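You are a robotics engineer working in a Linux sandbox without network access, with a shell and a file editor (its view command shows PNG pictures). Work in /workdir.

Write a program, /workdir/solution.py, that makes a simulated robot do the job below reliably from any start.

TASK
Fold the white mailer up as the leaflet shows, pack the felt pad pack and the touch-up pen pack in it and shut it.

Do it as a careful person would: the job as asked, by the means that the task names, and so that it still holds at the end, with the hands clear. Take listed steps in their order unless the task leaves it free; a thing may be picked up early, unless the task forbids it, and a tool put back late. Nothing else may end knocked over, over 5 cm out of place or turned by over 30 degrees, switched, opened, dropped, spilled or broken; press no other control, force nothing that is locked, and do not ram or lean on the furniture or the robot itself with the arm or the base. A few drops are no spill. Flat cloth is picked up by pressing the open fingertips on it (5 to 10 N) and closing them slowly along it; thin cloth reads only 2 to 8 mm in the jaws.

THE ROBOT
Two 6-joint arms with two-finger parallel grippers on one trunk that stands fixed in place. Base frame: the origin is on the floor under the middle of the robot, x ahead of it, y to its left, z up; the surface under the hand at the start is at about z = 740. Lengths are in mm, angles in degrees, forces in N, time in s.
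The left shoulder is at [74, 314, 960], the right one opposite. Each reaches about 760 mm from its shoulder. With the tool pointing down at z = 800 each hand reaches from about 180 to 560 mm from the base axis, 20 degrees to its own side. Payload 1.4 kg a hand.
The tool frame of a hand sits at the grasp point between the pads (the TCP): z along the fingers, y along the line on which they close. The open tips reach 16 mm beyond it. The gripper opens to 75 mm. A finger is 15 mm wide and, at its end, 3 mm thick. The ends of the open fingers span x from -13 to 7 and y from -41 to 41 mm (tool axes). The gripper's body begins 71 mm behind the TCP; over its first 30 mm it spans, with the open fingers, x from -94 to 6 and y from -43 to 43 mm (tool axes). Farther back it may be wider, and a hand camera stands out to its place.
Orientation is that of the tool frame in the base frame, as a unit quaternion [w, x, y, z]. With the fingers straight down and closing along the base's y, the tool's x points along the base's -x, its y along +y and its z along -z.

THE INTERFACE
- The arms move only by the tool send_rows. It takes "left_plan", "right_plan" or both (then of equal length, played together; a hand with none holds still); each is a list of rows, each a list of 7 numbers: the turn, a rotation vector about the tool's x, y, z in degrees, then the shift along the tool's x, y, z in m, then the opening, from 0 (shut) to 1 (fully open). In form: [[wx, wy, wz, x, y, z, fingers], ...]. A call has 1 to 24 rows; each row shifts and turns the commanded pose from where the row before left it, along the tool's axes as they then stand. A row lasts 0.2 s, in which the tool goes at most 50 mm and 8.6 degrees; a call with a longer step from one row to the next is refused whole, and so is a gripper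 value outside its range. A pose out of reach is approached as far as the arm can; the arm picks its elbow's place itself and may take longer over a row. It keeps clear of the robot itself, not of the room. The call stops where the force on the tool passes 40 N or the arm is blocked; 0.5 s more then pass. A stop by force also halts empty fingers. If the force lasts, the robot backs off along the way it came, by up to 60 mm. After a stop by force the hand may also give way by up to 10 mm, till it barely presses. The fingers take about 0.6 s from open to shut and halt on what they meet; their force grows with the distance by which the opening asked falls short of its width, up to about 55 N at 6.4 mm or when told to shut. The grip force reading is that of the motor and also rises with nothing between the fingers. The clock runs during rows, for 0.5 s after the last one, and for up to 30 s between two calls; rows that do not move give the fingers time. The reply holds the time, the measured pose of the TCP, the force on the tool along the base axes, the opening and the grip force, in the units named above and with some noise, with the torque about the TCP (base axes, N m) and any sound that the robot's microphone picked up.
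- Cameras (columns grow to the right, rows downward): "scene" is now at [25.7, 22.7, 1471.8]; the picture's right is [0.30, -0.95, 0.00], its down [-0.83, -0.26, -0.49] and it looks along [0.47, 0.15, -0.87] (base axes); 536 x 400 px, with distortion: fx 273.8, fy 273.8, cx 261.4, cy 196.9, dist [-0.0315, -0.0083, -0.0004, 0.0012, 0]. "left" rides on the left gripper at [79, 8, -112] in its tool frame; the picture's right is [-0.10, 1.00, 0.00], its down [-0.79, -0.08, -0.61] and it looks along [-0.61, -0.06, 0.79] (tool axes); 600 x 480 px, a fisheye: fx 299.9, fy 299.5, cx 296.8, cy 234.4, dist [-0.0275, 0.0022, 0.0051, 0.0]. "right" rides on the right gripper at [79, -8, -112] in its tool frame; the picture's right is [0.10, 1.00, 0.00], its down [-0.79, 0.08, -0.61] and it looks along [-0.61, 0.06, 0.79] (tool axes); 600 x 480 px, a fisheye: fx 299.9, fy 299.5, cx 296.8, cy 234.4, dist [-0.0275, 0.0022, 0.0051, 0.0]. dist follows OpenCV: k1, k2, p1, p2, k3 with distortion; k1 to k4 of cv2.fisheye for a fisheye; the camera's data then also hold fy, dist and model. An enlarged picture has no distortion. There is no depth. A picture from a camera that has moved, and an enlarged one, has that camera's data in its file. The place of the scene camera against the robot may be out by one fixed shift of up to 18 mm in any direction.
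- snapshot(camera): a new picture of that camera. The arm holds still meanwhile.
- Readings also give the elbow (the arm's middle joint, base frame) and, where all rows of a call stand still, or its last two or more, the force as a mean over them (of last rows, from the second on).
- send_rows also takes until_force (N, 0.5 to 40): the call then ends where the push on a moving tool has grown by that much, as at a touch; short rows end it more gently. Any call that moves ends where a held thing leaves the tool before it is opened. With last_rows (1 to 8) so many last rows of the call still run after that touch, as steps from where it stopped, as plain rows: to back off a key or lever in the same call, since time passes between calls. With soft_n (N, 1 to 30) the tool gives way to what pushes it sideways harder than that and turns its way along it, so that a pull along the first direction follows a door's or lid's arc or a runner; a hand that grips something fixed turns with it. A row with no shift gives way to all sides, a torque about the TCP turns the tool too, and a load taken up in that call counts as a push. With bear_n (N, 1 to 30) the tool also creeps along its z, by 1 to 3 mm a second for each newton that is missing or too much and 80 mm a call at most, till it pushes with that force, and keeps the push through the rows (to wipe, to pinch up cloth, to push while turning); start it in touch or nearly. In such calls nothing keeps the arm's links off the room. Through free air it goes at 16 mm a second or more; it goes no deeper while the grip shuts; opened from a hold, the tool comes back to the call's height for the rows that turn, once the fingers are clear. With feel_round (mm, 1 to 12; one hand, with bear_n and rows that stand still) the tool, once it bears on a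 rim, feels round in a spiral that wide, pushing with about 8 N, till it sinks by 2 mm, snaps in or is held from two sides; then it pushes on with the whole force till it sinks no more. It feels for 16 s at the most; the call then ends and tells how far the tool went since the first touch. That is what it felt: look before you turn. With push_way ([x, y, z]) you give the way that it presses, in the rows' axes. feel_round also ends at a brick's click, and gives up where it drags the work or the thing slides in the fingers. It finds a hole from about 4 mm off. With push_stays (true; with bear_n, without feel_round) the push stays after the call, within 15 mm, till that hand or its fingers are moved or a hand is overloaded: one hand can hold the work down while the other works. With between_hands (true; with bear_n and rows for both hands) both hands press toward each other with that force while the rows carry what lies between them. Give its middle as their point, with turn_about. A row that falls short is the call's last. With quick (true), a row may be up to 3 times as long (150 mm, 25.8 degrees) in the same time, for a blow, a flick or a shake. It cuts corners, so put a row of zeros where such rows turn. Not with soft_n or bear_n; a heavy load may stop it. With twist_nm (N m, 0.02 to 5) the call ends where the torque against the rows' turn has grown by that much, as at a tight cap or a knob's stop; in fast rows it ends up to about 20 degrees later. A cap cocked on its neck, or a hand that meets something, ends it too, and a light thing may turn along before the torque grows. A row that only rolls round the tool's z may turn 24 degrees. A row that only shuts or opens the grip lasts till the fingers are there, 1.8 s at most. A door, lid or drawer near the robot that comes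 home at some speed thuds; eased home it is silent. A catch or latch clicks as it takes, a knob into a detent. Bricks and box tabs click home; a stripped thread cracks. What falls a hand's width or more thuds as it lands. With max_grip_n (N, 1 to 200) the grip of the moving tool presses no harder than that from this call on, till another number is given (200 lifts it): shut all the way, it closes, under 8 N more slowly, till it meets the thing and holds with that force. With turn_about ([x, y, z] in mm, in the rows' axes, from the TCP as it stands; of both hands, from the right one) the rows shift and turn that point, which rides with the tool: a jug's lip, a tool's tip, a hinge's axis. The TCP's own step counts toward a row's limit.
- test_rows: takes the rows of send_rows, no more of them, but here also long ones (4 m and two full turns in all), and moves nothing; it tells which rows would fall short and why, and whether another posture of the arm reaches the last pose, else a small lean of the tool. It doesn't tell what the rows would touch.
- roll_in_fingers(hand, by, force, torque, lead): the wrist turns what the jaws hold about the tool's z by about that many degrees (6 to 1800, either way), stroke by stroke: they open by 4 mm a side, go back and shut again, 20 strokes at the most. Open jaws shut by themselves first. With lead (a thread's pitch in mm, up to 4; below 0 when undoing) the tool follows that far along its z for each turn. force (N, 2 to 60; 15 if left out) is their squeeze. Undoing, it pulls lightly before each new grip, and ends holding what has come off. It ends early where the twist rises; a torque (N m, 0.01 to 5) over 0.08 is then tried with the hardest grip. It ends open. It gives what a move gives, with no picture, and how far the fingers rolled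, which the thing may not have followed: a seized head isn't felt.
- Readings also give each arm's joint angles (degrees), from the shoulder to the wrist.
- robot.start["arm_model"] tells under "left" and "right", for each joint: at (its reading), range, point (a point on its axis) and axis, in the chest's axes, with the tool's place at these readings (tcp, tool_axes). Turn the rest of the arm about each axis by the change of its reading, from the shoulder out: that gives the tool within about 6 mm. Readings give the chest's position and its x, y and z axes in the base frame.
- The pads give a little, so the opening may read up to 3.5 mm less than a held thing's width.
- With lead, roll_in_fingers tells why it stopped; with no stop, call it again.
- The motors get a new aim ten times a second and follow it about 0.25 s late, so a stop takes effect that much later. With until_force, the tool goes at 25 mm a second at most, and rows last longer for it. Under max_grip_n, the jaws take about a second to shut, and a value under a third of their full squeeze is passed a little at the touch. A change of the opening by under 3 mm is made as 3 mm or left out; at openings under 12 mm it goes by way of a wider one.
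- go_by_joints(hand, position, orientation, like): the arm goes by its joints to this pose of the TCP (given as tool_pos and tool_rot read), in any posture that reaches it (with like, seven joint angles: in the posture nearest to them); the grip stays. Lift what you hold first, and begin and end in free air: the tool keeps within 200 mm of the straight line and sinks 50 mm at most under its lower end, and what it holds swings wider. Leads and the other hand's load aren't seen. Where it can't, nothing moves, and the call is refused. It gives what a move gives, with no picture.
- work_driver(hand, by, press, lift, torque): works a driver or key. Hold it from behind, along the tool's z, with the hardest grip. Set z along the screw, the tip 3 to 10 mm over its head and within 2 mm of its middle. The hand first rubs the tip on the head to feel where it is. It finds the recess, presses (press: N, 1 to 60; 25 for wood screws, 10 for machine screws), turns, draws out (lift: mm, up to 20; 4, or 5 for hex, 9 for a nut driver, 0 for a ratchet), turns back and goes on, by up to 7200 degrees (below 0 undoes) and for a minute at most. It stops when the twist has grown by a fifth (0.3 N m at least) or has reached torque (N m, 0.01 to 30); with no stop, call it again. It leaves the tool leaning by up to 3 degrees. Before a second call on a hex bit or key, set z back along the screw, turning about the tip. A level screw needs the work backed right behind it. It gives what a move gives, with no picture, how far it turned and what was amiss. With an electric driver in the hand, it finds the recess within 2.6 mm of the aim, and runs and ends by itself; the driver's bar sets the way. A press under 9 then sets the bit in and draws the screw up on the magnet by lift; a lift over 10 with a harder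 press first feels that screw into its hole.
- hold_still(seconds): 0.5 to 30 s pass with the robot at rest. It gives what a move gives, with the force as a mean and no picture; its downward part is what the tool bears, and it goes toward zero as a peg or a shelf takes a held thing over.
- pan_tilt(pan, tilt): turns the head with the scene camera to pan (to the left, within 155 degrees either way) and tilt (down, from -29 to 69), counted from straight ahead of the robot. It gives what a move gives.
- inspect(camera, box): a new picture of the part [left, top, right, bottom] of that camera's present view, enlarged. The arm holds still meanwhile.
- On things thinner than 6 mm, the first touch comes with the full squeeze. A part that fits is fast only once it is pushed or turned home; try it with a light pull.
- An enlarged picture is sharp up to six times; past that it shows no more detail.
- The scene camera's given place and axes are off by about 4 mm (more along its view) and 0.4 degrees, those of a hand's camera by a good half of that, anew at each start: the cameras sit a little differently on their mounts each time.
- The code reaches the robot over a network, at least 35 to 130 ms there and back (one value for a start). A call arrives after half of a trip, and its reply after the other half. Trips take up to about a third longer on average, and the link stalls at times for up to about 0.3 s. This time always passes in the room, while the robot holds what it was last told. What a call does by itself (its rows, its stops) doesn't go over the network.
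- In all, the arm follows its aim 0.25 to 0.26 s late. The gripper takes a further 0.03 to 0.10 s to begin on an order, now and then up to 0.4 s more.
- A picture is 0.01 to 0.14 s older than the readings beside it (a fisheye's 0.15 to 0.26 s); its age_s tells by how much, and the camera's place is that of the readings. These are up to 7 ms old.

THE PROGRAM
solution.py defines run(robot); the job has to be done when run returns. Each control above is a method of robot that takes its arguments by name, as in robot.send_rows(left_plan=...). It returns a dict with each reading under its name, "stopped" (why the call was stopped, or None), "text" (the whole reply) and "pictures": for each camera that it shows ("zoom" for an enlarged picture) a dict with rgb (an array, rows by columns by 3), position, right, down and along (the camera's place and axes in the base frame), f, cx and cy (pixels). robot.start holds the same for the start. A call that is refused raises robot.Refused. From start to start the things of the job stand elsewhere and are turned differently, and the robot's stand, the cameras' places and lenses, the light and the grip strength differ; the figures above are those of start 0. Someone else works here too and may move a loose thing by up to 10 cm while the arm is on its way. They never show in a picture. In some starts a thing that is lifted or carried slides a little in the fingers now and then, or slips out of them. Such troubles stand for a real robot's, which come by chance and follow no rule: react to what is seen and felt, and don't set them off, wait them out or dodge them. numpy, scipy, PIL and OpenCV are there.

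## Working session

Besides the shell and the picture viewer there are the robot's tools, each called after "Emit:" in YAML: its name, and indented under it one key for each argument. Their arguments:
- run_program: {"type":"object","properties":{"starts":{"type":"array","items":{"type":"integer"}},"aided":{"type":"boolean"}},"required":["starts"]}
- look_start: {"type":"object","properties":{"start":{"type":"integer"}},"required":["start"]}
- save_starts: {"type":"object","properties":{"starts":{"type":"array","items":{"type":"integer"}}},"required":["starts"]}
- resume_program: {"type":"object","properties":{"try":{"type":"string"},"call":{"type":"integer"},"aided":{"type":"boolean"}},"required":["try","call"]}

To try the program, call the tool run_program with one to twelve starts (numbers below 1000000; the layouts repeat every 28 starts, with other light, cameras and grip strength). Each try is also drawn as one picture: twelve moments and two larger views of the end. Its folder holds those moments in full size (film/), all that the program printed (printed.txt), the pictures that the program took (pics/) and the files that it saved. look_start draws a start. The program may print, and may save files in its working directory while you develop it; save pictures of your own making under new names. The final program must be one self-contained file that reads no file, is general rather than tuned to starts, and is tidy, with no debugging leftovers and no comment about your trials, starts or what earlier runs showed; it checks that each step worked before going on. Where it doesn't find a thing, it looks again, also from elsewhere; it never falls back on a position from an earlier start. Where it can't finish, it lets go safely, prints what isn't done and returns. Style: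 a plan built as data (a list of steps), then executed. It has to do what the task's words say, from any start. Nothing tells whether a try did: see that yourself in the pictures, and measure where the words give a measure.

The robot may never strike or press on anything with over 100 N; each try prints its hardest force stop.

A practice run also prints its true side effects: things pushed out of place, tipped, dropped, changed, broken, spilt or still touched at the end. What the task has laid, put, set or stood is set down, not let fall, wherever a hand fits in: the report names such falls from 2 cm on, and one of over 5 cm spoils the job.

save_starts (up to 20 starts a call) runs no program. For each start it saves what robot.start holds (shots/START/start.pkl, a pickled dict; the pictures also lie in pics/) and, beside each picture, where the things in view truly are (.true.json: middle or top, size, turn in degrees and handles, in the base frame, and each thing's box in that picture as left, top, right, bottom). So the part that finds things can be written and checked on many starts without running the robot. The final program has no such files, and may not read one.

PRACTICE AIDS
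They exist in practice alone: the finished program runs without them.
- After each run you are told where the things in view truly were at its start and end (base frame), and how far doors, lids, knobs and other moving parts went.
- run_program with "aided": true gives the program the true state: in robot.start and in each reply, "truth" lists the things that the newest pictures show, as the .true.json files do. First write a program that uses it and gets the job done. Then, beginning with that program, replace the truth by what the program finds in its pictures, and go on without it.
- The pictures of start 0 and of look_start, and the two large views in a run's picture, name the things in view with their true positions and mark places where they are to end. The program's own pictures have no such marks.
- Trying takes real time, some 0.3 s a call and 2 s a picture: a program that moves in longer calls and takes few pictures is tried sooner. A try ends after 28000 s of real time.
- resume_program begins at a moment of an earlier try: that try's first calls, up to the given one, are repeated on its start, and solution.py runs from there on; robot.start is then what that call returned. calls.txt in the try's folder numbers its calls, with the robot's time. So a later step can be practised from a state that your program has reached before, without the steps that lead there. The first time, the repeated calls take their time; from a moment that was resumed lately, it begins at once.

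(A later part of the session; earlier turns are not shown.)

```bash
cd /workdir/dev; cat prep.py
```

```text
# ---------------------------------------------------------------- the work
MIRROR = np.diag([1., -1, 1, 1])
END = (0, 0, TIP)
SIGHTS = [(-70, 130, 130, 50, 80, 0), (-20, 110, 90, 85, 55, 0), (-30, 100, 80, 80, 50, 70),
          (-70, 110, 80, 20, 55, 0), (-50, 110, 80, 50, 55, -60)]
# Pairs of opposite notches in the blank's outline: where a fingertip sits in each, and the way out of it.
NOTCHES = [[(x, s * y, u, s * v) for x, y, u, v in pair] for s in (1, -1) for pair in (
    ((-58.5, 142, -.7, .7), (58.5, -142, .7, -.7)), ((113, 104, .2, 1), (113, -104, .2, -1)),
    ((-58.5, 142, -.7, .7), (207.5, -83, .6, -.8)), ((-103, 0, -1, 0), (207.5, -83, .6, -.8)))]
HAND = np.array([(x, y, z) for y in (-1, 1) for x, y, z in
                 ((0, 41 * y, 16), (-30, 62 * y, -56), (-94, 50 * y, -60), (105, 22 * y, -112), (-44, 30 * y, -195))])


def lowest(R, opening):
    """The corner of the fingertips that is lowest in this orientation."""
    corners = np.array([[x, y, TIP] for x in (-6, 6) for y in (-opening / 2, opening / 2)])
    height = corners @ R[2]
    return corners[height < height.min() + .01].mean(0)


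def tips_at(point, R, spot=END):
    return pose(point - R @ spot, R)


def raised(T, height):
    return pose([0, 0, height]) @ T


def grasps(pack, dip, offset=0.):
    """The two poses that take a pack by its long sides, with the fingers leaning only along it."""
    return [tips_at([*at(pack, -way * offset * X)[:2], TABLE + 6], tool(heading(pack) + 90 - 90 * way, dip))
            for way in (1, -1)]


def carried(start, end, spin, n=7):
    """Poses from start to the place end, turned by spin about the upright on the way."""
    return [pose(start[:3, 3] + (end - start[:3, 3]) * t, rot(Z, spin * t) @ start[:3, :3])
            for t in np.linspace(0, 1, n)]


def between(poses, step=12., spin=5.):
    """These poses, with others put in between at short steps."""
    steps = poses[:1]
    for A, B in zip(poses, poses[1:]):
        d, w = gap(A, B)
        n = int(max(np.linalg.norm(d) / step, np.linalg.norm(w) / spin)) + 1
        steps += [blend(A, B, k / n) for k in range(1, n + 1)]
    return steps


class Bench:
    """Finding the things, and bringing them to where both hands can work on them."""

    def __init__(self, robot):
        self.rig = Rig(robot)
        self.left, self.right = self.rig.left, self.rig.right
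        self.eyes = self.box = self.place = self.leaflet = self.edge = None
        self.folds, self.packs = dict.fromkeys(CREASES, 0.), {}

    def other(self, arm):
        return self.left if arm is self.right else self.right

    def move(self, paths, **options):
        stopped = self.rig.move(paths, **options)
        if stopped:
            raise Trouble(stopped)

    def go(self, arm, *waypoints, **options):
        self.move({arm: list(waypoints)}, **options)

    def travel(self, goals, **options):
        stopped = self.rig.travel(goals, **options)
        if stopped:
            raise Trouble(stopped)

    def clear_view(self, *arms, aside=420):
        self.travel({arm: pose([250, arm.side * aside, 950], DOWN) for arm in arms or (self.left, self.right)})

    def find_blank(self, level=False):
        for aside in (None, 420, 520):
            if aside:
                self.clear_view(aside=aside)
            self.box = self.eyes.blank(level)
            if self.box is not None:
                return
        raise Trouble('the flat mailer is not to be seen')

    def survey(self):
        self.clear_view()
        self.eyes = Eyes(self.rig)
        self.find_blank(level=True)
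        view = self.eyes.wide()
        self.edge = spot_table_edge(view)
        self.leaflet = spot_leaflet(view, self.box, self.edge)
        if self.leaflet is None:
            self.leaflet = np.array([2000., -2000])
        self.place = on_table(np.median([self.edge + 128, 440, self.leaflet[0] - 100]), max(20, self.leaflet[1] + 195))

    def sight(self, arm, wide=False):
        """Learn from the flat blank in the hand's camera where the hand truly is."""
        pic = self.rig.snapshot(arm)
        if not arm.sightings:
            arm.mount = fit_mount([pic], arm.mount)
        for tilt in [(0, 0, 0), *np.r_[np.eye(3), -np.eye(3)] * 5][:7 if wide else 1]:
            guess = nudge(arm.now, [0, 0, 0, *tilt])
            camera, _, count, share = fit_flat(pic, lambda x: (nudge(guess, x) @ arm.mount, self.box),
                                               np.array([8, 8, 8, 4, 4, 4.]), (40, 25, 14, 8, 4, 3, 3)[0 if wide else 3:])
            if share > .75 and count > 60:
                arm.learn(camera)
                return True
        return False

    def calibrate(self):
        """Show each hand's camera the blank from five postures."""
        kept = {arm: (list(arm.sightings), arm.errors) for arm in (self.left, self.right)}
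        blank = self.box
        middle = np.clip(blank[:3, 3], [390, -40, 0], [450, 90, FLOOR])
        self.move({arm: [OPENING] for arm in kept})
        for x, y, z, azimuth, dip, roll in SIGHTS:
            self.travel({arm: pose(middle + [x, arm.side * y, z], tool(-arm.side * azimuth, dip, -arm.side * roll))
                         for arm in kept})
            self.move({arm: [None] for arm in kept}, rest=1)
            for arm in kept:
                self.sight(arm, wide=len(arm.sightings) < 4)
        self.clear_view()
        self.find_blank()
        shift = np.abs(at(self.box, EDGE_POINT) - at(blank, EDGE_POINT)).max()
        if shift > 2 or any(len(arm.sightings) < len(old) + 4 for arm, (old, _) in kept.items()):
            for arm in kept:
                (arm.sightings, arm.errors), arm.local = kept[arm], np.zeros(6)
            raise Trouble('the hand cameras did not see the mailer lying still')

    def off_leaflet(self, points):
        """The least distance of these points from the leaflet, which leans back from its foot."""
        x, y, z = np.asarray(points).reshape(-1, 3).T
        ahead, beside = self.leaflet[0] + .5 * (z - TABLE) - x, y - self.leaflet[1]
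        return np.where((ahead > 0) & (beside > 0), np.hypot(ahead, beside), np.maximum(ahead, beside)).min()

    def find_pack(self, name, arm):
        pack = spot_pack(self.eyes.wide(), name)
        for aside in (420, 520, 320):
            if pack is None:
                self.clear_view(aside=aside)
                pack = spot_pack(self.eyes.wide(), name)
            for each in (arm, self.other(arm)):
                if pack is None:
                    pack = self.pack_in_hand_view(each, name)
        if pack is None:
            raise Trouble(f'the {name} is not to be seen')
        self.packs[name] = pack
        return pack

    def pack_in_hand_view(self, arm, name):
        pic = self.rig.snapshot(arm)
        return spot_pack(View(pic, arm.now @ arm.mount), name)

    def best_way(self, arm, ways):
        """Of these lists of poses, the first that stays well off the joints' stops and the leaflet, or the best."""
        best = (3, None)
        for way in ways:
            poses = [raised(way[0], 70), *way, raised(way[-1], 70)]
            ease = min(arm.posture(*poses)[1], self.off_leaflet([at(T, HAND) for T in poses]))
            best = max(best, (ease, way), key=lambda option: option[0])
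            if ease > 18:
                break
        return best[1]

    def pull_in(self, arm, pack):
        """Draw a pack that lies too far off toward the shoulder, with the fingertips on its top."""
        away = unit((pack[:3, 3] - arm.points[0]) * [1, 1, 0])
        R = tool(np.degrees(np.arctan2(away[1], away[0])), 46)
        T = tips_at([*pack[:2, 3], TABLE + 17], R, lowest(R, 0))
        self.travel({arm: nudge(T, [*away[:2] * -40, 70, 0, 0, 0])})
        self.go(arm, (raised(T, 25), 16))
        near = pose(-away * 90) @ T
        self.go(arm, T, [0, 0, -5], (near, list(-2 * away - 5 * Z)), [0, 0, 0], raised(near, 70), speed=8)

    def take(self, arm, name, ways):
        """Grip a pack. ways(pack) lists ways to carry it, each beginning with a grasp; the one chosen is returned."""
        pack, width = self.find_pack(name, arm), PACKS[name][1]
        for _ in range(6):
            way = self.best_way(arm, ways(pack))
            if way is None:
                self.pull_in(arm, pack)
                seen = None
            else:
                self.travel({arm: raised(way[0], 70)})
                self.go(arm, OPENING, rest=1)
                seen = self.pack_in_hand_view(arm, name)
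            if seen is None:
                self.clear_view(arm)
                pack = self.find_pack(name, arm)
                continue
            swing = wrap(2 * (heading(seen) - heading(pack))) / 2
            if np.linalg.norm(gap(pack, seen)[0]) < 15 and abs(swing) < 8:
                break
            pack = seen
        else:
            raise Trouble(f'the {name} cannot be reached')
        self.log('seen %s' % np.r_[gap(pack, seen)[0][:2], swing])
        grasp = slid(pack, [*gap(pack, seen)[0][:2], swing]) @ inv(pack) @ way[0]
        self.go(arm, (raised(grasp, 30), min(OPENING, width + 26)), grasp, speed=8, rest=1)
        self.go(arm, 0, rest=5, max_grip_n=10)
        self.log('gripped')
        if abs(arm.width - width) > 6:
            self.release(arm, OPENING)
            raise Trouble(f'the fingers missed the {name}')
        return [grasp, *way[1:]]

    def carry(self, arm, name, *poses, speed=14):
        self.go(arm, *poses, speed=speed, spin=5, rest=1, carrying=True)
        if arm.width < PACKS[name][1] - 6:
            raise Trouble(f'the {name} slipped out of the fingers')

    def release(self, arm, opening, height=70):
        self.go(arm, [0, 0, 0], opening, rest=2, max_grip_n=200)
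        self.go(arm, raised(arm.goal, height), speed=10)

    def parked(self, name):
        """Whether a pack lies clear of the room that the hands and the mailer need, and within easy reach."""
        x, y, _ = at(self.packs[name], CUBE * PACKS[name]).T
        return np.abs(y - self.place[1, 3]).min() > 335 and x.mean() < 500

    def park(self, name, arm):
        """Set a pack aside, carrying it just over the table."""
        beyond = max(arm.side * self.place[1, 3] + 405, (at(self.box, EDGE_POINT)[:, 1] * arm.side).max() + 65)
        spot = np.array([self.place[0, 3] - 20, arm.side * min(beyond, 485), 0])

        def ways(pack):
            for spin, dip in itertools.product((0, 35, -35, 70, -70), (90, 75, 60)):
                for grasp in grasps(pack, dip):
                    yield carried(grasp, spot + grasp[:3, 3] * Z + rot(Z, spin) @ gap(pack, grasp)[0] * (X + Y), spin)
        way = self.take(arm, name, ways)
        self.carry(arm, name, *[raised(T, 14) for T in way])
        self.carry(arm, name, (way[-1], [0, 0, -2]), speed=4)
        self.log('down')
        self.release(arm, min(OPENING, PACKS[name][1] + 20))
        self.clear_view(arm)
        self.find_pack(name, arm)

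    def room(self, blank):
        """How far the blank in this pose is from the leaflet and the packs."""
        outline = at(blank, EDGE_POINT[::3])
        return min(self.off_leaflet(outline), *(
            (np.abs(at(inv(pack), outline)[:, :2]) - PACKS[name][:2] / 2).max(1).min() for name, pack in self.packs.items()))

    def route(self):
        """Poses through which the blank can slide to its place: straight, or turning where there is room."""
        start, goal, hub = self.box, self.place, pose([-38, 0, 0])
        ends = at(start, 38 * X)[:2], at(goal, 38 * X)[:2]
        spots = sorted(itertools.product(np.arange(max(self.edge + 120, 400), 470, 20), range(-60, 200, 20)),
                       key=lambda spot: sum(np.hypot(*(spot - end)) ** 2 for end in ends))
        enough, best = min(25, self.room(start) - 2, self.room(goal) - 2), (-np.inf, None)
        for stops in [[]] + [[on_table(*spot, yaw) for yaw in (heading(start), 0)] for spot in spots]:
            route = [T @ hub for T in between([start @ inv(hub), *stops, goal @ inv(hub)])]
            best = max(best, (min(map(self.room, route)), route), key=lambda option: option[0])
            if best[0] > enough:
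                break
        return best[1]

    def skim(self, arm, route, x, y, u, v):
        """Poses that bring a flat-lying fingertip into a notch and keep it there along the route, or None."""
        points = [at(route[0], [x + 14 * u, y + 14 * v, 1])] + [at(T, [x, y, 1]) for T in route]
        if min(point[0] for point in points) > max(self.edge + 18, 290):
            for azimuth in (60, 40, 80):
                path = [tips_at(point, tool(-azimuth * arm.side, 38, -90 * arm.side)) for point in points]
                hand = np.array([at(T, HAND) for T in path])
                if (self.off_leaflet(hand) > 15 and hand[..., 0].min() > 165
                        and arm.posture(raised(path[0], 50), *path[::4], raised(path[-1], 60))[1] > 4):
                    return path

    def stroke(self, route):
        """Both hands' poses into two notches of the blank, and along as much of the route as they can follow."""
        pairs = [np.array(pair)[::order] for pair in NOTCHES for order in (1, -1)]
        for n in range(len(route), 1, -1):
            def skew(pair):
                return max(-unit(T[:2, :2] @ (pair[0] - pair[1])[:2])[1] for T in route[:n])
            for pair in sorted((pair for pair in pairs if skew(pair) < -.7), key=skew):
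                paths = {arm: self.skim(arm, route[:n], *notch) for arm, notch in zip((self.left, self.right), pair)}
                if all(paths.values()):
                    return paths
        raise Trouble('the mailer lies out of reach')

    def in_place(self):
        d, w = gap(self.box, self.place)
        return np.linalg.norm(d) < 9 and abs(w[2]) < 2.5

    def slide_blank(self):
        """Slide and turn the flat blank to its place between a fingertip of each hand, stroke by stroke."""
        for _ in range(10):
            self.find_blank()
            if self.in_place():
                return
            paths, blank = self.stroke(self.route()), self.box
            self.travel({arm: raised(path[0], 50) for arm, path in paths.items()})
            self.move({arm: [0] for arm in paths})
            if not any([self.sight(arm) for arm in paths]):
                self.find_blank()
                if np.abs(at(self.box, EDGE_POINT) - at(blank, EDGE_POINT)).max() > 8:
                    continue
                self.travel({arm: raised(path[0], 50) for arm, path in paths.items()})
            inward = {arm: unit(gap(path[1], paths[self.other(arm)][1])[0]) for arm, path in paths.items()}
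            self.move({arm: [raised(path[0], 8), (path[0], [0, 0, -1.5])] for arm, path in paths.items()}, speed=8, rest=1)
            self.move({arm: [(path[1], list(2 * inward[arm] - 1.5 * Z))] for arm, path in paths.items()}, speed=4)
            self.log('in')
            self.move({arm: [(B, list(1.5 * unit(gap(A, B)[0]) + unit(gap(B, C)[0]) - 1.5 * Z))
                             for A, B, C in zip(path[1:], path[2:], paths[self.other(arm)][2:])]
                       for arm, path in paths.items()}, speed=10, rest=2)
            self.log('stroke %s' % np.r_[at(self.box, [0, 0, 0])[:2], heading(self.box), len(paths[self.left])])
            self.move({arm: [([0, 0, 0], nudge(path[-1], [0, 3 * arm.side, 6, 0, 0, 0])), raised(path[-1], 60)] for arm, path in paths.items()}, speed=12)
        raise Trouble('the mailer does not follow the fingers')
```

```bash
cd /workdir/dev; cat ops.py
```

```text
BERTHS = {'pen pack': (1, 16, 0, 11, 28), 'felt pad pack': (17, 51, 18, 16, 0)}
HOLD = (-5, 24, -62, 54)


def swung(panel, deg, point):
    """Where a point of the flat blank gets to when this panel's crease is folded."""
    return at(hinge(*PANELS[panel][1:3], deg), point)


def along(t, keys, *values):
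    return [np.interp(t, keys, v) for v in values]


class Job(Bench):
    """Poses and forces are written for the left hand, in the mailer's frame; the right hand mirrors them."""

    def way(self, arm, point, R, spot=END, push=(0, 0, 0), grip=None, **expect):
        """The waypoint at which this spot of the hand lies at this point."""
        M = MIRROR if arm.side < 0 else np.eye(4)
        T = self.box @ M @ pose(point - R @ spot, R) @ M
        return T, grip, list((self.box @ M)[:3, :3] @ push), {k.replace('_', ' ').replace('my', arm.name): v for k, v in expect.items()}

    def sweep(self, arm, way, start, end, force, most, stride=18):
        """Push a panel round its crease, never far ahead of it, and the harder the more the fingertip lags."""
        angles = np.arange(start - 10, end + 20, 2.)
        tips = np.array([at(way(a)[0], END) for a in angles])
        reached, tired = start, 0
        while reached < end - 3 and tired < 3:
            aim = min(reached + stride, end + 4)
            self.go(arm, (way(aim)[0], way(aim - 10, force=force)[2], way(aim)[3]), speed=7, rest=1)
            before, reached = reached, angles[np.linalg.norm(tips - at(arm.now, END), axis=1).argmin()]
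            tired += force >= most and reached < before + 4
            force = np.clip(force + np.clip(.13 * (aim - reached), -1, 2), 1, most)
        return reached

    def press(self, arm, x, y, R, force, z=0.):
        """Hold the card down with the shut fingers."""
        spot = lowest(R, 0)
        self.go(arm, self.way(arm, [x, y, z + 35], R, spot, grip=0))
        self.go(arm, self.way(arm, [x, y, z + 1.5], R, spot), self.way(arm, [x, y, z + 1.5], R, spot, (0, 0, -force)), speed=8, rest=1)

    def unpress(self, arm, by=(0, 0, 40)):
        self.go(arm, [0, 0, 0], pose(self.box[:3, :3] @ (np.array(by) * [1, arm.side, 1])) @ arm.goal, speed=12)

    def rise(self, arm, height=90):
        self.unpress(arm, (0, 0, max(0., height - at(inv(self.box) @ arm.goal, END)[2])))

    def stand_by(self, arm, **options):
        self.go(arm, self.way(arm, [-60, 230, 130], tool(-60, 55)), **{'speed': 35, 'spin': 8, **options})

    def crack_back(self, L):
        R = self.other(L)
        self.travel({arm: self.way(arm, [-60, 230, 130], tool(-60, 55))[0] for arm in (L, R)})
        lean = rot(Y, -4) @ tool(-90, 62)
        spot = lowest(lean, OPENING)
        self.go(L, self.way(L, [-120, 45, 70], lean, spot, grip=OPENING), self.way(L, [-119, 45, 9], lean, spot), rest=2)
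        self.sight(L)
        self.press(R, 95, -10, tool(-88, 46), 24)
        self.go(L, self.way(L, [-113, 45, -1.4], lean, spot), [0, 0, -7], speed=4, rest=1)
        self.go(L, self.way(L, [-109, 45, -1.4], lean, spot, (12, 0, -7)), speed=1, rest=1)

        def edge(a, radius, force, lean=lean, **expect):
            tilt = hinge(np.array([51.5, 0, 0]), Y, a)
            return self.way(L, at(tilt, [51.5 - radius, 45, -1.4]), lean, lowest(lean, OPENING), tilt[:3, :3] @ [force, 0, min(1, a / 10)],
                            tilt=expect.get('tilt', a))
        self.go(L, *[edge(a, 160.5, 8.5) for a in (0, 2, 5, 10, 16, 22, 27)], speed=7)
        self.log('V')
        self.go(L, *[edge(a, 160.5, 6) for a in (20, 12)], edge(9, 172, 0, tilt=5), speed=7)
        self.log('off')

        def ramp(a, radius, opening=56, **expect):
            lean = rot(Y, -30) @ tool(-90, 62)
            return self.way(L, at(hinge(np.array([51.5, 0, 0]), Y, a), [51.5 - radius, 55, -1.5]), lean, (6, -opening / 2, TIP), grip=opening, **expect)
        self.go(L, ramp(7, 176), ramp(2, 170), ramp(2.2, 154, tilt=6), speed=6)
        self.log('in')
        self.go(L, *[ramp(a, *along(a, [5, 30, 58], [151, 148, 139], [56, 44, 16]), tilt=a + (60 - a) / 10) for a in (*range(5, 54, 8), 58)], speed=8, rest=2)
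        self.log('V', True)

    def pinch_way(self, arm, a, tilt=0., push=(0, 0, 0), **expect):
        """The front wall in the jaws, at a degrees to the table, with the floor tilted about the back crease."""
        crease = at(hinge(np.array([51.5, 0, 0]), Y, tilt), [-51.5, 55, 0])
        return self.way(arm, crease + rot(Y, a) @ [-36, 0, 0], rot(Y, a - 90) @ tool(-90, 62), (6, 0, TIP), push, 0, tilt=tilt, front=a - tilt, **expect)

    def front_way(self, arm, a, r=46, force=0., lean=None, opening=40, **expect):
        lean = np.interp(a, [60, 105], [25, 5]) if lean is None else lean
        return self.way(arm, swung('front', a, [-51.5 - r, 55, -1.5]), rot(Y, -lean) @ tool(-90, 62),
                        (6, -opening / 2, TIP), rot(Y, a) @ [0, 0, force], opening, **expect)

    def fold_front(self, L):
        R = self.other(L)
        self.go(L, self.pinch_way(L, 59, 59), speed=4, rest=4)
        self.log('pinch')
        self.unpress(R, (0, 20, 30))
        self.go(R, self.way(R, [70, 110, 110], tool(-85, 48)))
        self.go(L, *[self.pinch_way(L, 60, tilt, (0, 0, -2), back=25) for tilt in range(50, -1, -10)], speed=9, rest=1)
        self.log('down', True)
        self.go(L, *[self.pinch_way(L, a, 0, (0, 0, -3)) for a in (70, 80, 90, 100, 106)], speed=6, rest=1)
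        self.log('up')
        self.look()
        self.press(R, 22, 52, tool(-88, 46), 24)
        self.go(L, self.front_way(L, 104, 40, 2, lean=-10, opening=20), self.front_way(L, 106, 46, 3), speed=5)
        self.log('open')
        self.go(L, *[self.front_way(L, a, force=3.5, front=a) for a in range(112, 137, 8)], speed=5, rest=2)
        self.log('front')
        self.go(L, self.front_way(L, 144, force=5), self.front_way(L, 152, force=7), speed=5, rest=3)
        self.log('front', True)
        self.rig.call('hold_still', seconds=30)
        self.log('front')
        self.go(L, *[self.front_way(L, a, front=max(a, 85)) for a in range(140, 59, -10)], self.front_way(L, 60, 85), speed=8)
        self.look()

    def back_way(self, a, y, force=0., r=122, **expect):
        az, dip, below = along(a, [10, 90, 165], [-65, -84, -75], [24, 24, 35], [9 + (122 - y) * .8, 8, 8])
        return self.way(self.left, swung('back', a, [51.5 + r, y, -below]), tool(az, dip, -90), END, rot(Y, -a) @ [0, 0, force], 0, **expect)

    def fold_back(self):
        L, R = self.left, self.right
        self.go(R, self.way(R, [-80, 100, 95], tool(-80, 50)), self.way(R, [-5, 70, 80], tool(-82, 48), grip=0))
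        self.press(R, -5, 48, tool(-82, 48), 18)
        self.unpress(L, (0, 20, 60))
        low = tool(-65, 26, -90)
        self.go(L, self.way(L, [40, 170, 110], tool(-75, 45, -30)), self.way(L, [130, 170, 70], low, grip=0), self.way(L, [160, 150, 14], low), self.way(L, [168, 98, 12], low))
        self.log('under')
        self.go(L, *[self.back_way(a, 98, force=1, back=a) for a in range(25, 86, 10)], speed=12, rest=1)
        self.log('back', True)
        self.go(L, *[self.back_way(a, 98, back=max(a, 38)) for a in range(70, 29, -10)], self.back_way(30, 68), speed=14)
        self.unpress(R, (0, 0, 25))
        self.press(R, -5, 142, tool(-80, 38, -55), 22)
        self.log('again')
        self.go(L, *[self.back_way(a, 68, force=1, back=min(a, 151)) for a in range(40, 91, 10)], speed=12)
        self.log('back', True)
        self.go(L, *[self.back_way(a, 68, 1.5, np.interp(a, [100, 140], [122, 48]), back=min(a, 151)) for a in (*range(100, 151, 10), 158)], speed=10, rest=2)
        self.log('back', True)
        self.go(L, self.back_way(158, 68, 6, 48), rest=2)
        self.log('back')
        self.rig.call('hold_still', seconds=30)
        self.log('back')
        self.go(L, *[self.back_way(a, 68, 0, np.interp(a, [100, 140], [100, 55]), back=max(a, 82)) for a in range(140, 69, -10)], self.back_way(64, 170, r=100), speed=12, rest=2)
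        self.look()

    def ear_way(self, arm, end, a, r=37., z=16., force=0., **expect):
        """end: -1 for the front ear, 1 for the back ear"""
        point = np.array([end * 51.5, 89.5, z]) + rot(Z, end * a) @ [end * 7, r, 0]
        R = tool(np.interp(a, [0, 160], [-66, -70]), 35, 36) if end > 0 else tool(np.interp(a, [0, 160], [-65, -95]), 48)
        ear = {'my_back_ear' if end > 0 else 'my_front_ear': expect.pop('ear', max(a, 0))}
        return self.way(arm, point, R, END, rot(Z, end * a) @ [-end * force, 0, 0], 0, **ear, **expect)

    def fold_ears(self, arm):
        holder = self.other(arm)
        self.unpress(arm)
        self.press(holder, -10, 140, tool(-68, 50), 14)
        for end in (1, -1):
            self.go(arm, self.way(arm, [end * 85, 185, 75], tool(-75, 45, 20), grip=0), self.ear_way(arm, end, -35, 70, ear=-12), self.ear_way(arm, end, -35, ear=-12))
            self.go(arm, *[self.ear_way(arm, end, a, force=1.5, ear=max(a - 12, 0)) for a in range(-20, 181, 20)], speed=8, rest=3)
            self.log('ear', True)
            self.go(arm, *[self.ear_way(arm, end, a, ear=max(a - 12, 85)) for a in range(160, 59, -20)], self.ear_way(arm, end, 60, 70, 60, ear=85), speed=10, rest=1)
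            self.log('off')
        self.look()

    def square_walls(self):
        L = self.left

        def front(a, z=44, **expect):
            return self.way(L, swung('front', a, [-51.5 - z, 60, -4.5]), rot(Y, -25) @ tool(-90, 62), (6, 0, TIP), grip=0, **expect)
        self.go(L, self.way(L, [-85, 110, 85], rot(Y, -25) @ tool(-90, 62)), front(62))
        self.go(L, front(80), front(97, front=92), speed=5, rest=2)
        self.log('front')
        self.go(L, front(80, front=86), front(66), speed=4, rest=1)
        self.log('off')
        self.go(L, self.way(L, [-60, 160, 100], tool(-80, 50)), self.way(L, [40, 175, 110], tool(-80, 35, -60)), self.back_way(64, 175, r=100), self.back_way(64, 68, r=100))
        self.go(L, self.back_way(80, 68, r=100), self.back_way(100, 68, r=100, back=92, lid=8), speed=7, rest=2)
        self.log('back')
        self.go(L, self.back_way(80, 68, r=100, back=86, lid=0), self.back_way(66, 68, r=100), speed=6)
        self.go(L, self.back_way(64, 175, r=100))
        self.look()

    def flap_way(self, arm, y, z, lean, opening=0, finger=0, force=(0, 0), x=-8, **expect):
        """finger: 1 for the outer fingertip, -1 for the inner one, 0 for the middle between them"""
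        return self.way(arm, [x, y, z], rot(X, -lean) @ tool(0, 64), (6, finger * opening / 2, TIP), (0, *force), opening, **expect)

    def lift_flap(self, arm):
        holder = self.other(arm)
        self.rise(holder)
        self.rise(arm)
        self.go(arm, self.flap_way(arm, 200, 120, 20), self.flap_way(arm, 228, 50, 4, OPENING, 1, x=-25))
        self.go(holder, self.way(holder, [-15, 60, 100], tool(*HOLD[2:])))
        self.press(holder, *HOLD[:2], tool(*HOLD[2:]), 24)

        def edge(y, z, force=(0, 0), **expect):
            return self.flap_way(arm, y, z, 4, OPENING, 1, force, -25, **expect)
        self.go(arm, edge(222, 10), rest=1)
        self.go(arm, edge(218, -1.4), edge(218, -1.4, (0, -3)), speed=4, rest=1)
        self.go(arm, edge(213, -1.4, (-7, -3)), speed=2, rest=2)
        self.log('touch')

        def raised(a, share=1.):
            point, force = rot(X, a) @ [0, 61, -1.4], rot(X, .8 * a) @ [0, -share * np.interp(a, [0, 20, 45], [7, 6, 4]), 0]
            return edge(152 + point[1], point[2], force[1:], my_top=a)
        self.go(arm, *[raised(a) for a in (3, 8, 14, 20, 28, 36, 44)], speed=5, rest=1)
        self.log('lift')
        self.go(arm, *[raised(a) for a in (52, 60, 68)], speed=5, rest=1)
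        self.log('lift')
        self.go(arm, raised(58, .5), raised(48, 0), edge(225, 50, my_top=20), speed=6, rest=1)
        self.look()

    def roll_flap(self, arm):
        def peg(a, r, lean, force=0., **expect):
            _, y, z = swung('left outer', a, [0, 93 + r, 0])
            return self.flap_way(arm, y, z, lean, force=(rot(X, a) @ [0, 0, force])[1:], **expect)
        self.go(arm, self.flap_way(arm, 245, 45, 30), self.flap_way(arm, 228, 9, 58), self.flap_way(arm, 180, 7, 58, my_top=45), speed=12)
        self.log('under')
        self.go(arm, *[peg(a, 80, np.interp(a, [10, 100], [58, 45]), 1.5, my_outer=a - 8) for a in range(15, 96, 10)], speed=8, rest=1)
        self.log('up', True)
        self.go(arm, self.flap_way(arm, 72, 78, 28, force=(-2, -1), my_outer=90, my_top=50), self.flap_way(arm, 72, 78, 26, 46, -1, (-2, -1)), speed=5, rest=1)
        self.log('open')
        self.go(arm, self.flap_way(arm, 60, 70, 20, 52, -1, (-1.5, -2), my_top=75), self.flap_way(arm, 53, 59, 14, 52, -1, (0, -3), my_top=90), speed=5, rest=1)
        self.log('over', True)
        self.go(arm, self.flap_way(arm, 53, 46, 10, 48, -1, (0, -3), my_inner=22), self.flap_way(arm, 58, 32, 6, 39, -1, (0, -2), my_inner=45),
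                self.flap_way(arm, 68, 22, 3, 27, -1, (0, -1), my_inner=65), speed=4, rest=1)
        self.log('down', True)
        self.go(arm, self.flap_way(arm, 86, 22, 0, 0, my_inner=90), rest=2, max_grip_n=25)
        self.log('pinch')
        self.go(arm, self.flap_way(arm, 89, 24, 0, 0, force=(0, 5)), rest=4)
        self.log('pull')
        self.rig.heard.clear()
        for force in (16, 24, 30):
            self.go(arm, self.flap_way(arm, 88, 22, 0, 0, force=(0, -force)), rest=3)
            self.log('push')
            if 'click' in self.rig.heard:
                break
        self.go(arm, [0, 0, 0])
        self.go(arm, self.flap_way(arm, 89, 20, 0, 30), self.flap_way(arm, 89, 85, 0, 30), speed=10, rest=1)
        self.look()

    def withdraw(self):
        """Lift both hands off the mailer and take them out of the head camera's view."""
        aside = {arm: at(inv(self.box) @ arm.goal, END)[1] * arm.side for arm in (self.left, self.right)}
        for arm in sorted(aside, key=aside.get, reverse=True):
            if aside[arm] < 200:
                self.rise(arm, 100)
                self.go(arm, self.way(arm, [-50, 215, 120], tool(-65, 55)))
        self.clear_view()

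    def pack_in(self, name, arm):
        """Set a pack on the floor of the tray, with the wrist leaning away from the lid."""
        (x, y, offset, lean, shove), width = BERTHS[name], PACKS[name][1]
        z = CARD / 2 + 6 * np.cos(np.radians(lean)) + width / 2 * np.sin(np.radians(lean))

        def over(x, y, z, lean=lean):
            return self.way(arm, [x, y, z], rot(Y, -lean) @ tool(-90, 70))[0]
        beside = over(-15, 215, 22, 0)

        def ways(pack):
            for grasp in grasps(pack, 70, offset):
                for extra in (0, -360 * arm.side):
                    yield carried(grasp, beside[:3, 3] * (X + Y) + grasp[:3, 3] * Z, gap(grasp, beside)[1][2] + extra, 9)
        self.withdraw()
        way = self.take(arm, name, ways)
        self.carry(arm, name, *[raised(T, 18) for T in way])
        self.carry(arm, name, over(-15, 215, 86, 4), over(-8, y + 10, 86, 7), over(x / 2 - 3, y, 58, lean * .7), over(x - lean / 4, y, z + 22))
        self.log('in')
        self.carry(arm, name, over(x, y, z + 8), (over(x, y, z), [0, 0, -1.5]), speed=4)
        self.log('set', True)
        self.go(arm, [0, 0, 0], width + 6, rest=3, max_grip_n=200)
        self.go(arm, over(x - lean / 6, y, z + 24), speed=8)
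        if shove:
            self.go(arm, 0, over(x + 26, y, 28, 18), over(x + 26, y, 7, 18), speed=8)
            self.go(arm, over(x + 17 - shove, y, 7, 9), speed=4, rest=2)
            self.log('shove', True)
            self.go(arm, over(x + 22 - shove, y, 12, 10), speed=5)
        self.go(arm, over(0, y, 70, 10), over(-15, y + 40, 100, 6), over(-30, 215, 120, 0), speed=10)
        self.look()

    def frame(self, panel, **folds):
        return panel_poses(np.eye(4), {**self.folds, **{k.replace('_', ' '): v for k, v in folds.items()}})[panel]

    def hold_wall(self, arm):
        def wall(y, z, opening, force=0.):
            return self.way(arm, [-51.5, y, z], tool(-90, 46), (6, 0, TIP), (0, 0, -force), opening)
        self.rise(arm)
        self.go(arm, wall(90, 95, 24), wall(55, 36, 24), speed=14)
        self.go(arm, wall(55, 36, 0), wall(55, 36, 0, 5), rest=3, max_grip_n=30)
        self.log('hold')

    def hold_lid(self, arm):
        def lid(y, u, opening, force=0., az=-90, dip=26):
            F = self.frame('lid')
            return self.way(arm, at(F, [109.5 + u, y, 0]), F[:3, :3] @ rot(Y, 90) @ tool(az, dip), (6, 0, TIP), (0, 0, -force), opening)
        self.rise(arm)
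        self.go(arm, self.way(arm, [-10, 175, 125], tool(-80, 38)), lid(150, 56, 50, az=-83, dip=32), lid(110, 40, 50, az=-86, dip=29), lid(64, 22, 44), speed=16)
        self.go(arm, lid(64, 22, 0), lid(64, 22, 0, 4), rest=3, max_grip_n=45)
        self.log('hold')

    def let_go(self, arm, back=70, opening=24.):
        self.go(arm, [0, 0, 0], opening, speed=14)
        T = arm.goal @ pose([0, 0, -back])
        self.go(arm, nudge(T, [0, 0, 0, 0, 0, -6 * arm.side * -1]) if back > 80 else T, speed=14)

    def fold_tuck(self, arm):
        self.travel({each: self.way(each, [-20, 200, 150], tool(-80, 45))[0] for each in (self.left, self.right)})
        self.hold_lid(self.other(arm))

        def tuck(a, s=None, force=0., y=15, tuck=None):
            s = s or np.interp(a, [90, 150], [45, 39])
            F = self.frame('tuck', tuck=a)
            R = tool(*along(a, [-20, 40, 90, 160], [-78, -80, -80, -68], [34, 38, 48, 50]))
            return self.way(arm, at(F, [208.4 + s, y, -6]), R, END, F[:3, 2] * force, 0, tuck=max(a - 6, 0) if tuck is None else tuck)
        self.go(arm, self.way(arm, [20, 150, 195], tool(-76, 34), grip=0), tuck(-26, y=95), tuck(-26))
        self.go(arm, tuck(-8, force=1), speed=7)
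        self.sweep(arm, tuck, -8, 165, 4, 10)
        self.log('tuck', True)
        self.go(arm, *[tuck(a, tuck=max(a - 6, 80)) for a in range(140, 59, -20)], tuck(50, 60, tuck=80), speed=10)
        self.look()
        if self.folds['tuck'] < 68:
            raise Trouble('tuck')

    def fold_wing(self, arm):
        def wing(a, d=36, force=0., wing=None):
            F = self.frame('left wing', left_wing=a)
            R = tool(*along(a, [0, 170], [-76, -45], [28, 24], [0, 40]))
            return self.way(arm, at(F, [109.5 + 40, 81 + d, -7]), R, END, F[:3, 2] * force, 0, my_wing=max(a - 8, 0) if wing is None else wing)
        self.go(arm, self.way(arm, [15, 175, 145], tool(-76, 38), grip=0))
        for dwell in (5, 20, 30):
            start = self.folds[arm.name + ' wing'] - 22
            self.go(arm, wing(start, 75), wing(start))
            self.sweep(arm, wing, start, 178, 2, 7, 26)
            self.rig.call('hold_still', seconds=dwell)
            self.log('wing')
            self.go(arm, *[wing(a, force=1, wing=a - 8) for a in range(160, 99, -20)], wing(80, wing=90), speed=6)
            self.log('back')
            self.go(arm, wing(60, wing=90), wing(60, 80, wing=90), speed=8)
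            self.look()
            if self.folds[arm.name + ' wing'] > 83:
                break

    def change_hold(self):
        self.let_go(self.left, 85, 44.)
        self.hold_wall(self.right)

    def shut_lid(self, arm):
        def wedge(lid, a, s, gap=0., force=3., lift=0., **expect):
            """The front fingertip on the tuck, s from its crease, and the rear one on the lid."""
            front, F = at(self.frame('tuck', lid=lid, tuck=a), [208.4 + s, 30, -1.5]), self.frame('lid', lid=lid)
            opening = (at(inv(F), front)[2] + 1.5) / -F[0, 2] + gap
            R = tool(-90, np.interp(a, [60, 100], [48, 58]))
            return self.way(arm, front + [0, 0, lift], R, (6, -opening / 2, TIP), (0, 0, -force), opening, **{'lid': lid, 'tuck': a, **expect})
        rest = self.folds['tuck']
        if rest < 68 or min(self.folds['left wing'], self.folds['right wing']) < 80:
            raise Trouble('not folded')
        self.go(arm, self.way(arm, [-10, 140, 175], tool(-80, 42)), self.way(arm, [25, 110, 190], tool(-90, 42), grip=52), wedge(0, rest, 40, 12, 0, 12), rest=1)
        self.go(arm, wedge(2, 92, 40, 12, 1.5), wedge(4, 104, 38, 8, 2), wedge(6, 112, 34, 5, 2), speed=5, rest=1)
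        self.log('wedge')
        self.let_go(self.other(arm))
        force = np.array([-1., 0, -4])
        for lid in (16, 26, 36, 45, 53, 60, 66, 71):
            T = wedge(lid, 112, np.interp(lid, [16, 71], [32, 15]), np.interp(lid, [16, 71], [4, 1]))
            self.go(arm, (T[0], T[1], list(self.box[:3, :3] @ force), T[3]), speed=6, rest=1)
            lag = self.box[:3, :3].T @ (at(arm.goal, END) - at(arm.now, END))
            self.log(f'lid {lid} f={force} lag={lag}', lid == 71)
            force = np.clip(force + lag * [.15, 0, .3], [-4, 0, -11], [4, 0, -4])

        def top(lid, force=0., u=62):
            return self.way(arm, at(self.frame('lid', lid=lid), [109.5 + u, 30, -1.5]), tool(-90, 60), (6, 32, TIP), (0, 0, -force), 64, lid=lid, tuck=200 - lid * 1.22)
        self.go(arm, top(72, 3, 58), speed=4, rest=2)
        self.log('open')
        self.go(arm, top(82, 3), top(90, 4), speed=4, rest=2)
        self.log('down', True)
        for force in (10, 18, 26):
            self.go(arm, top(90, force), rest=3)
            self.log('press')
        self.go(arm, top(90, 1), rest=2)
        self.log('ease')
        self.go(arm, top(80, 0), rest=2, speed=4)
        self.log('ease')
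        self.unpress(arm)
        self.rise(self.other(arm), 120)
        self.look()


PLAN = [('survey',), ('calibrate',), ('park', 'felt pad pack', 'right'), ('park', 'pen pack', 'left'), ('slide_blank',), ('calibrate',),
        ('crack_back', 'right'), ('fold_front', 'right'), ('fold_back',), ('fold_ears', 'right'), ('fold_ears', 'left'),
        ('square_walls',), ('lift_flap', 'left'), ('roll_flap', 'left'), ('lift_flap', 'right'), ('roll_flap', 'right'),
        ('pack_in', 'pen pack', 'left'), ('pack_in', 'felt pad pack', 'right'),
        ('fold_tuck', 'right'), ('fold_wing', 'right'), ('change_hold',), ('fold_wing', 'left'), ('shut_lid', 'left')]
```

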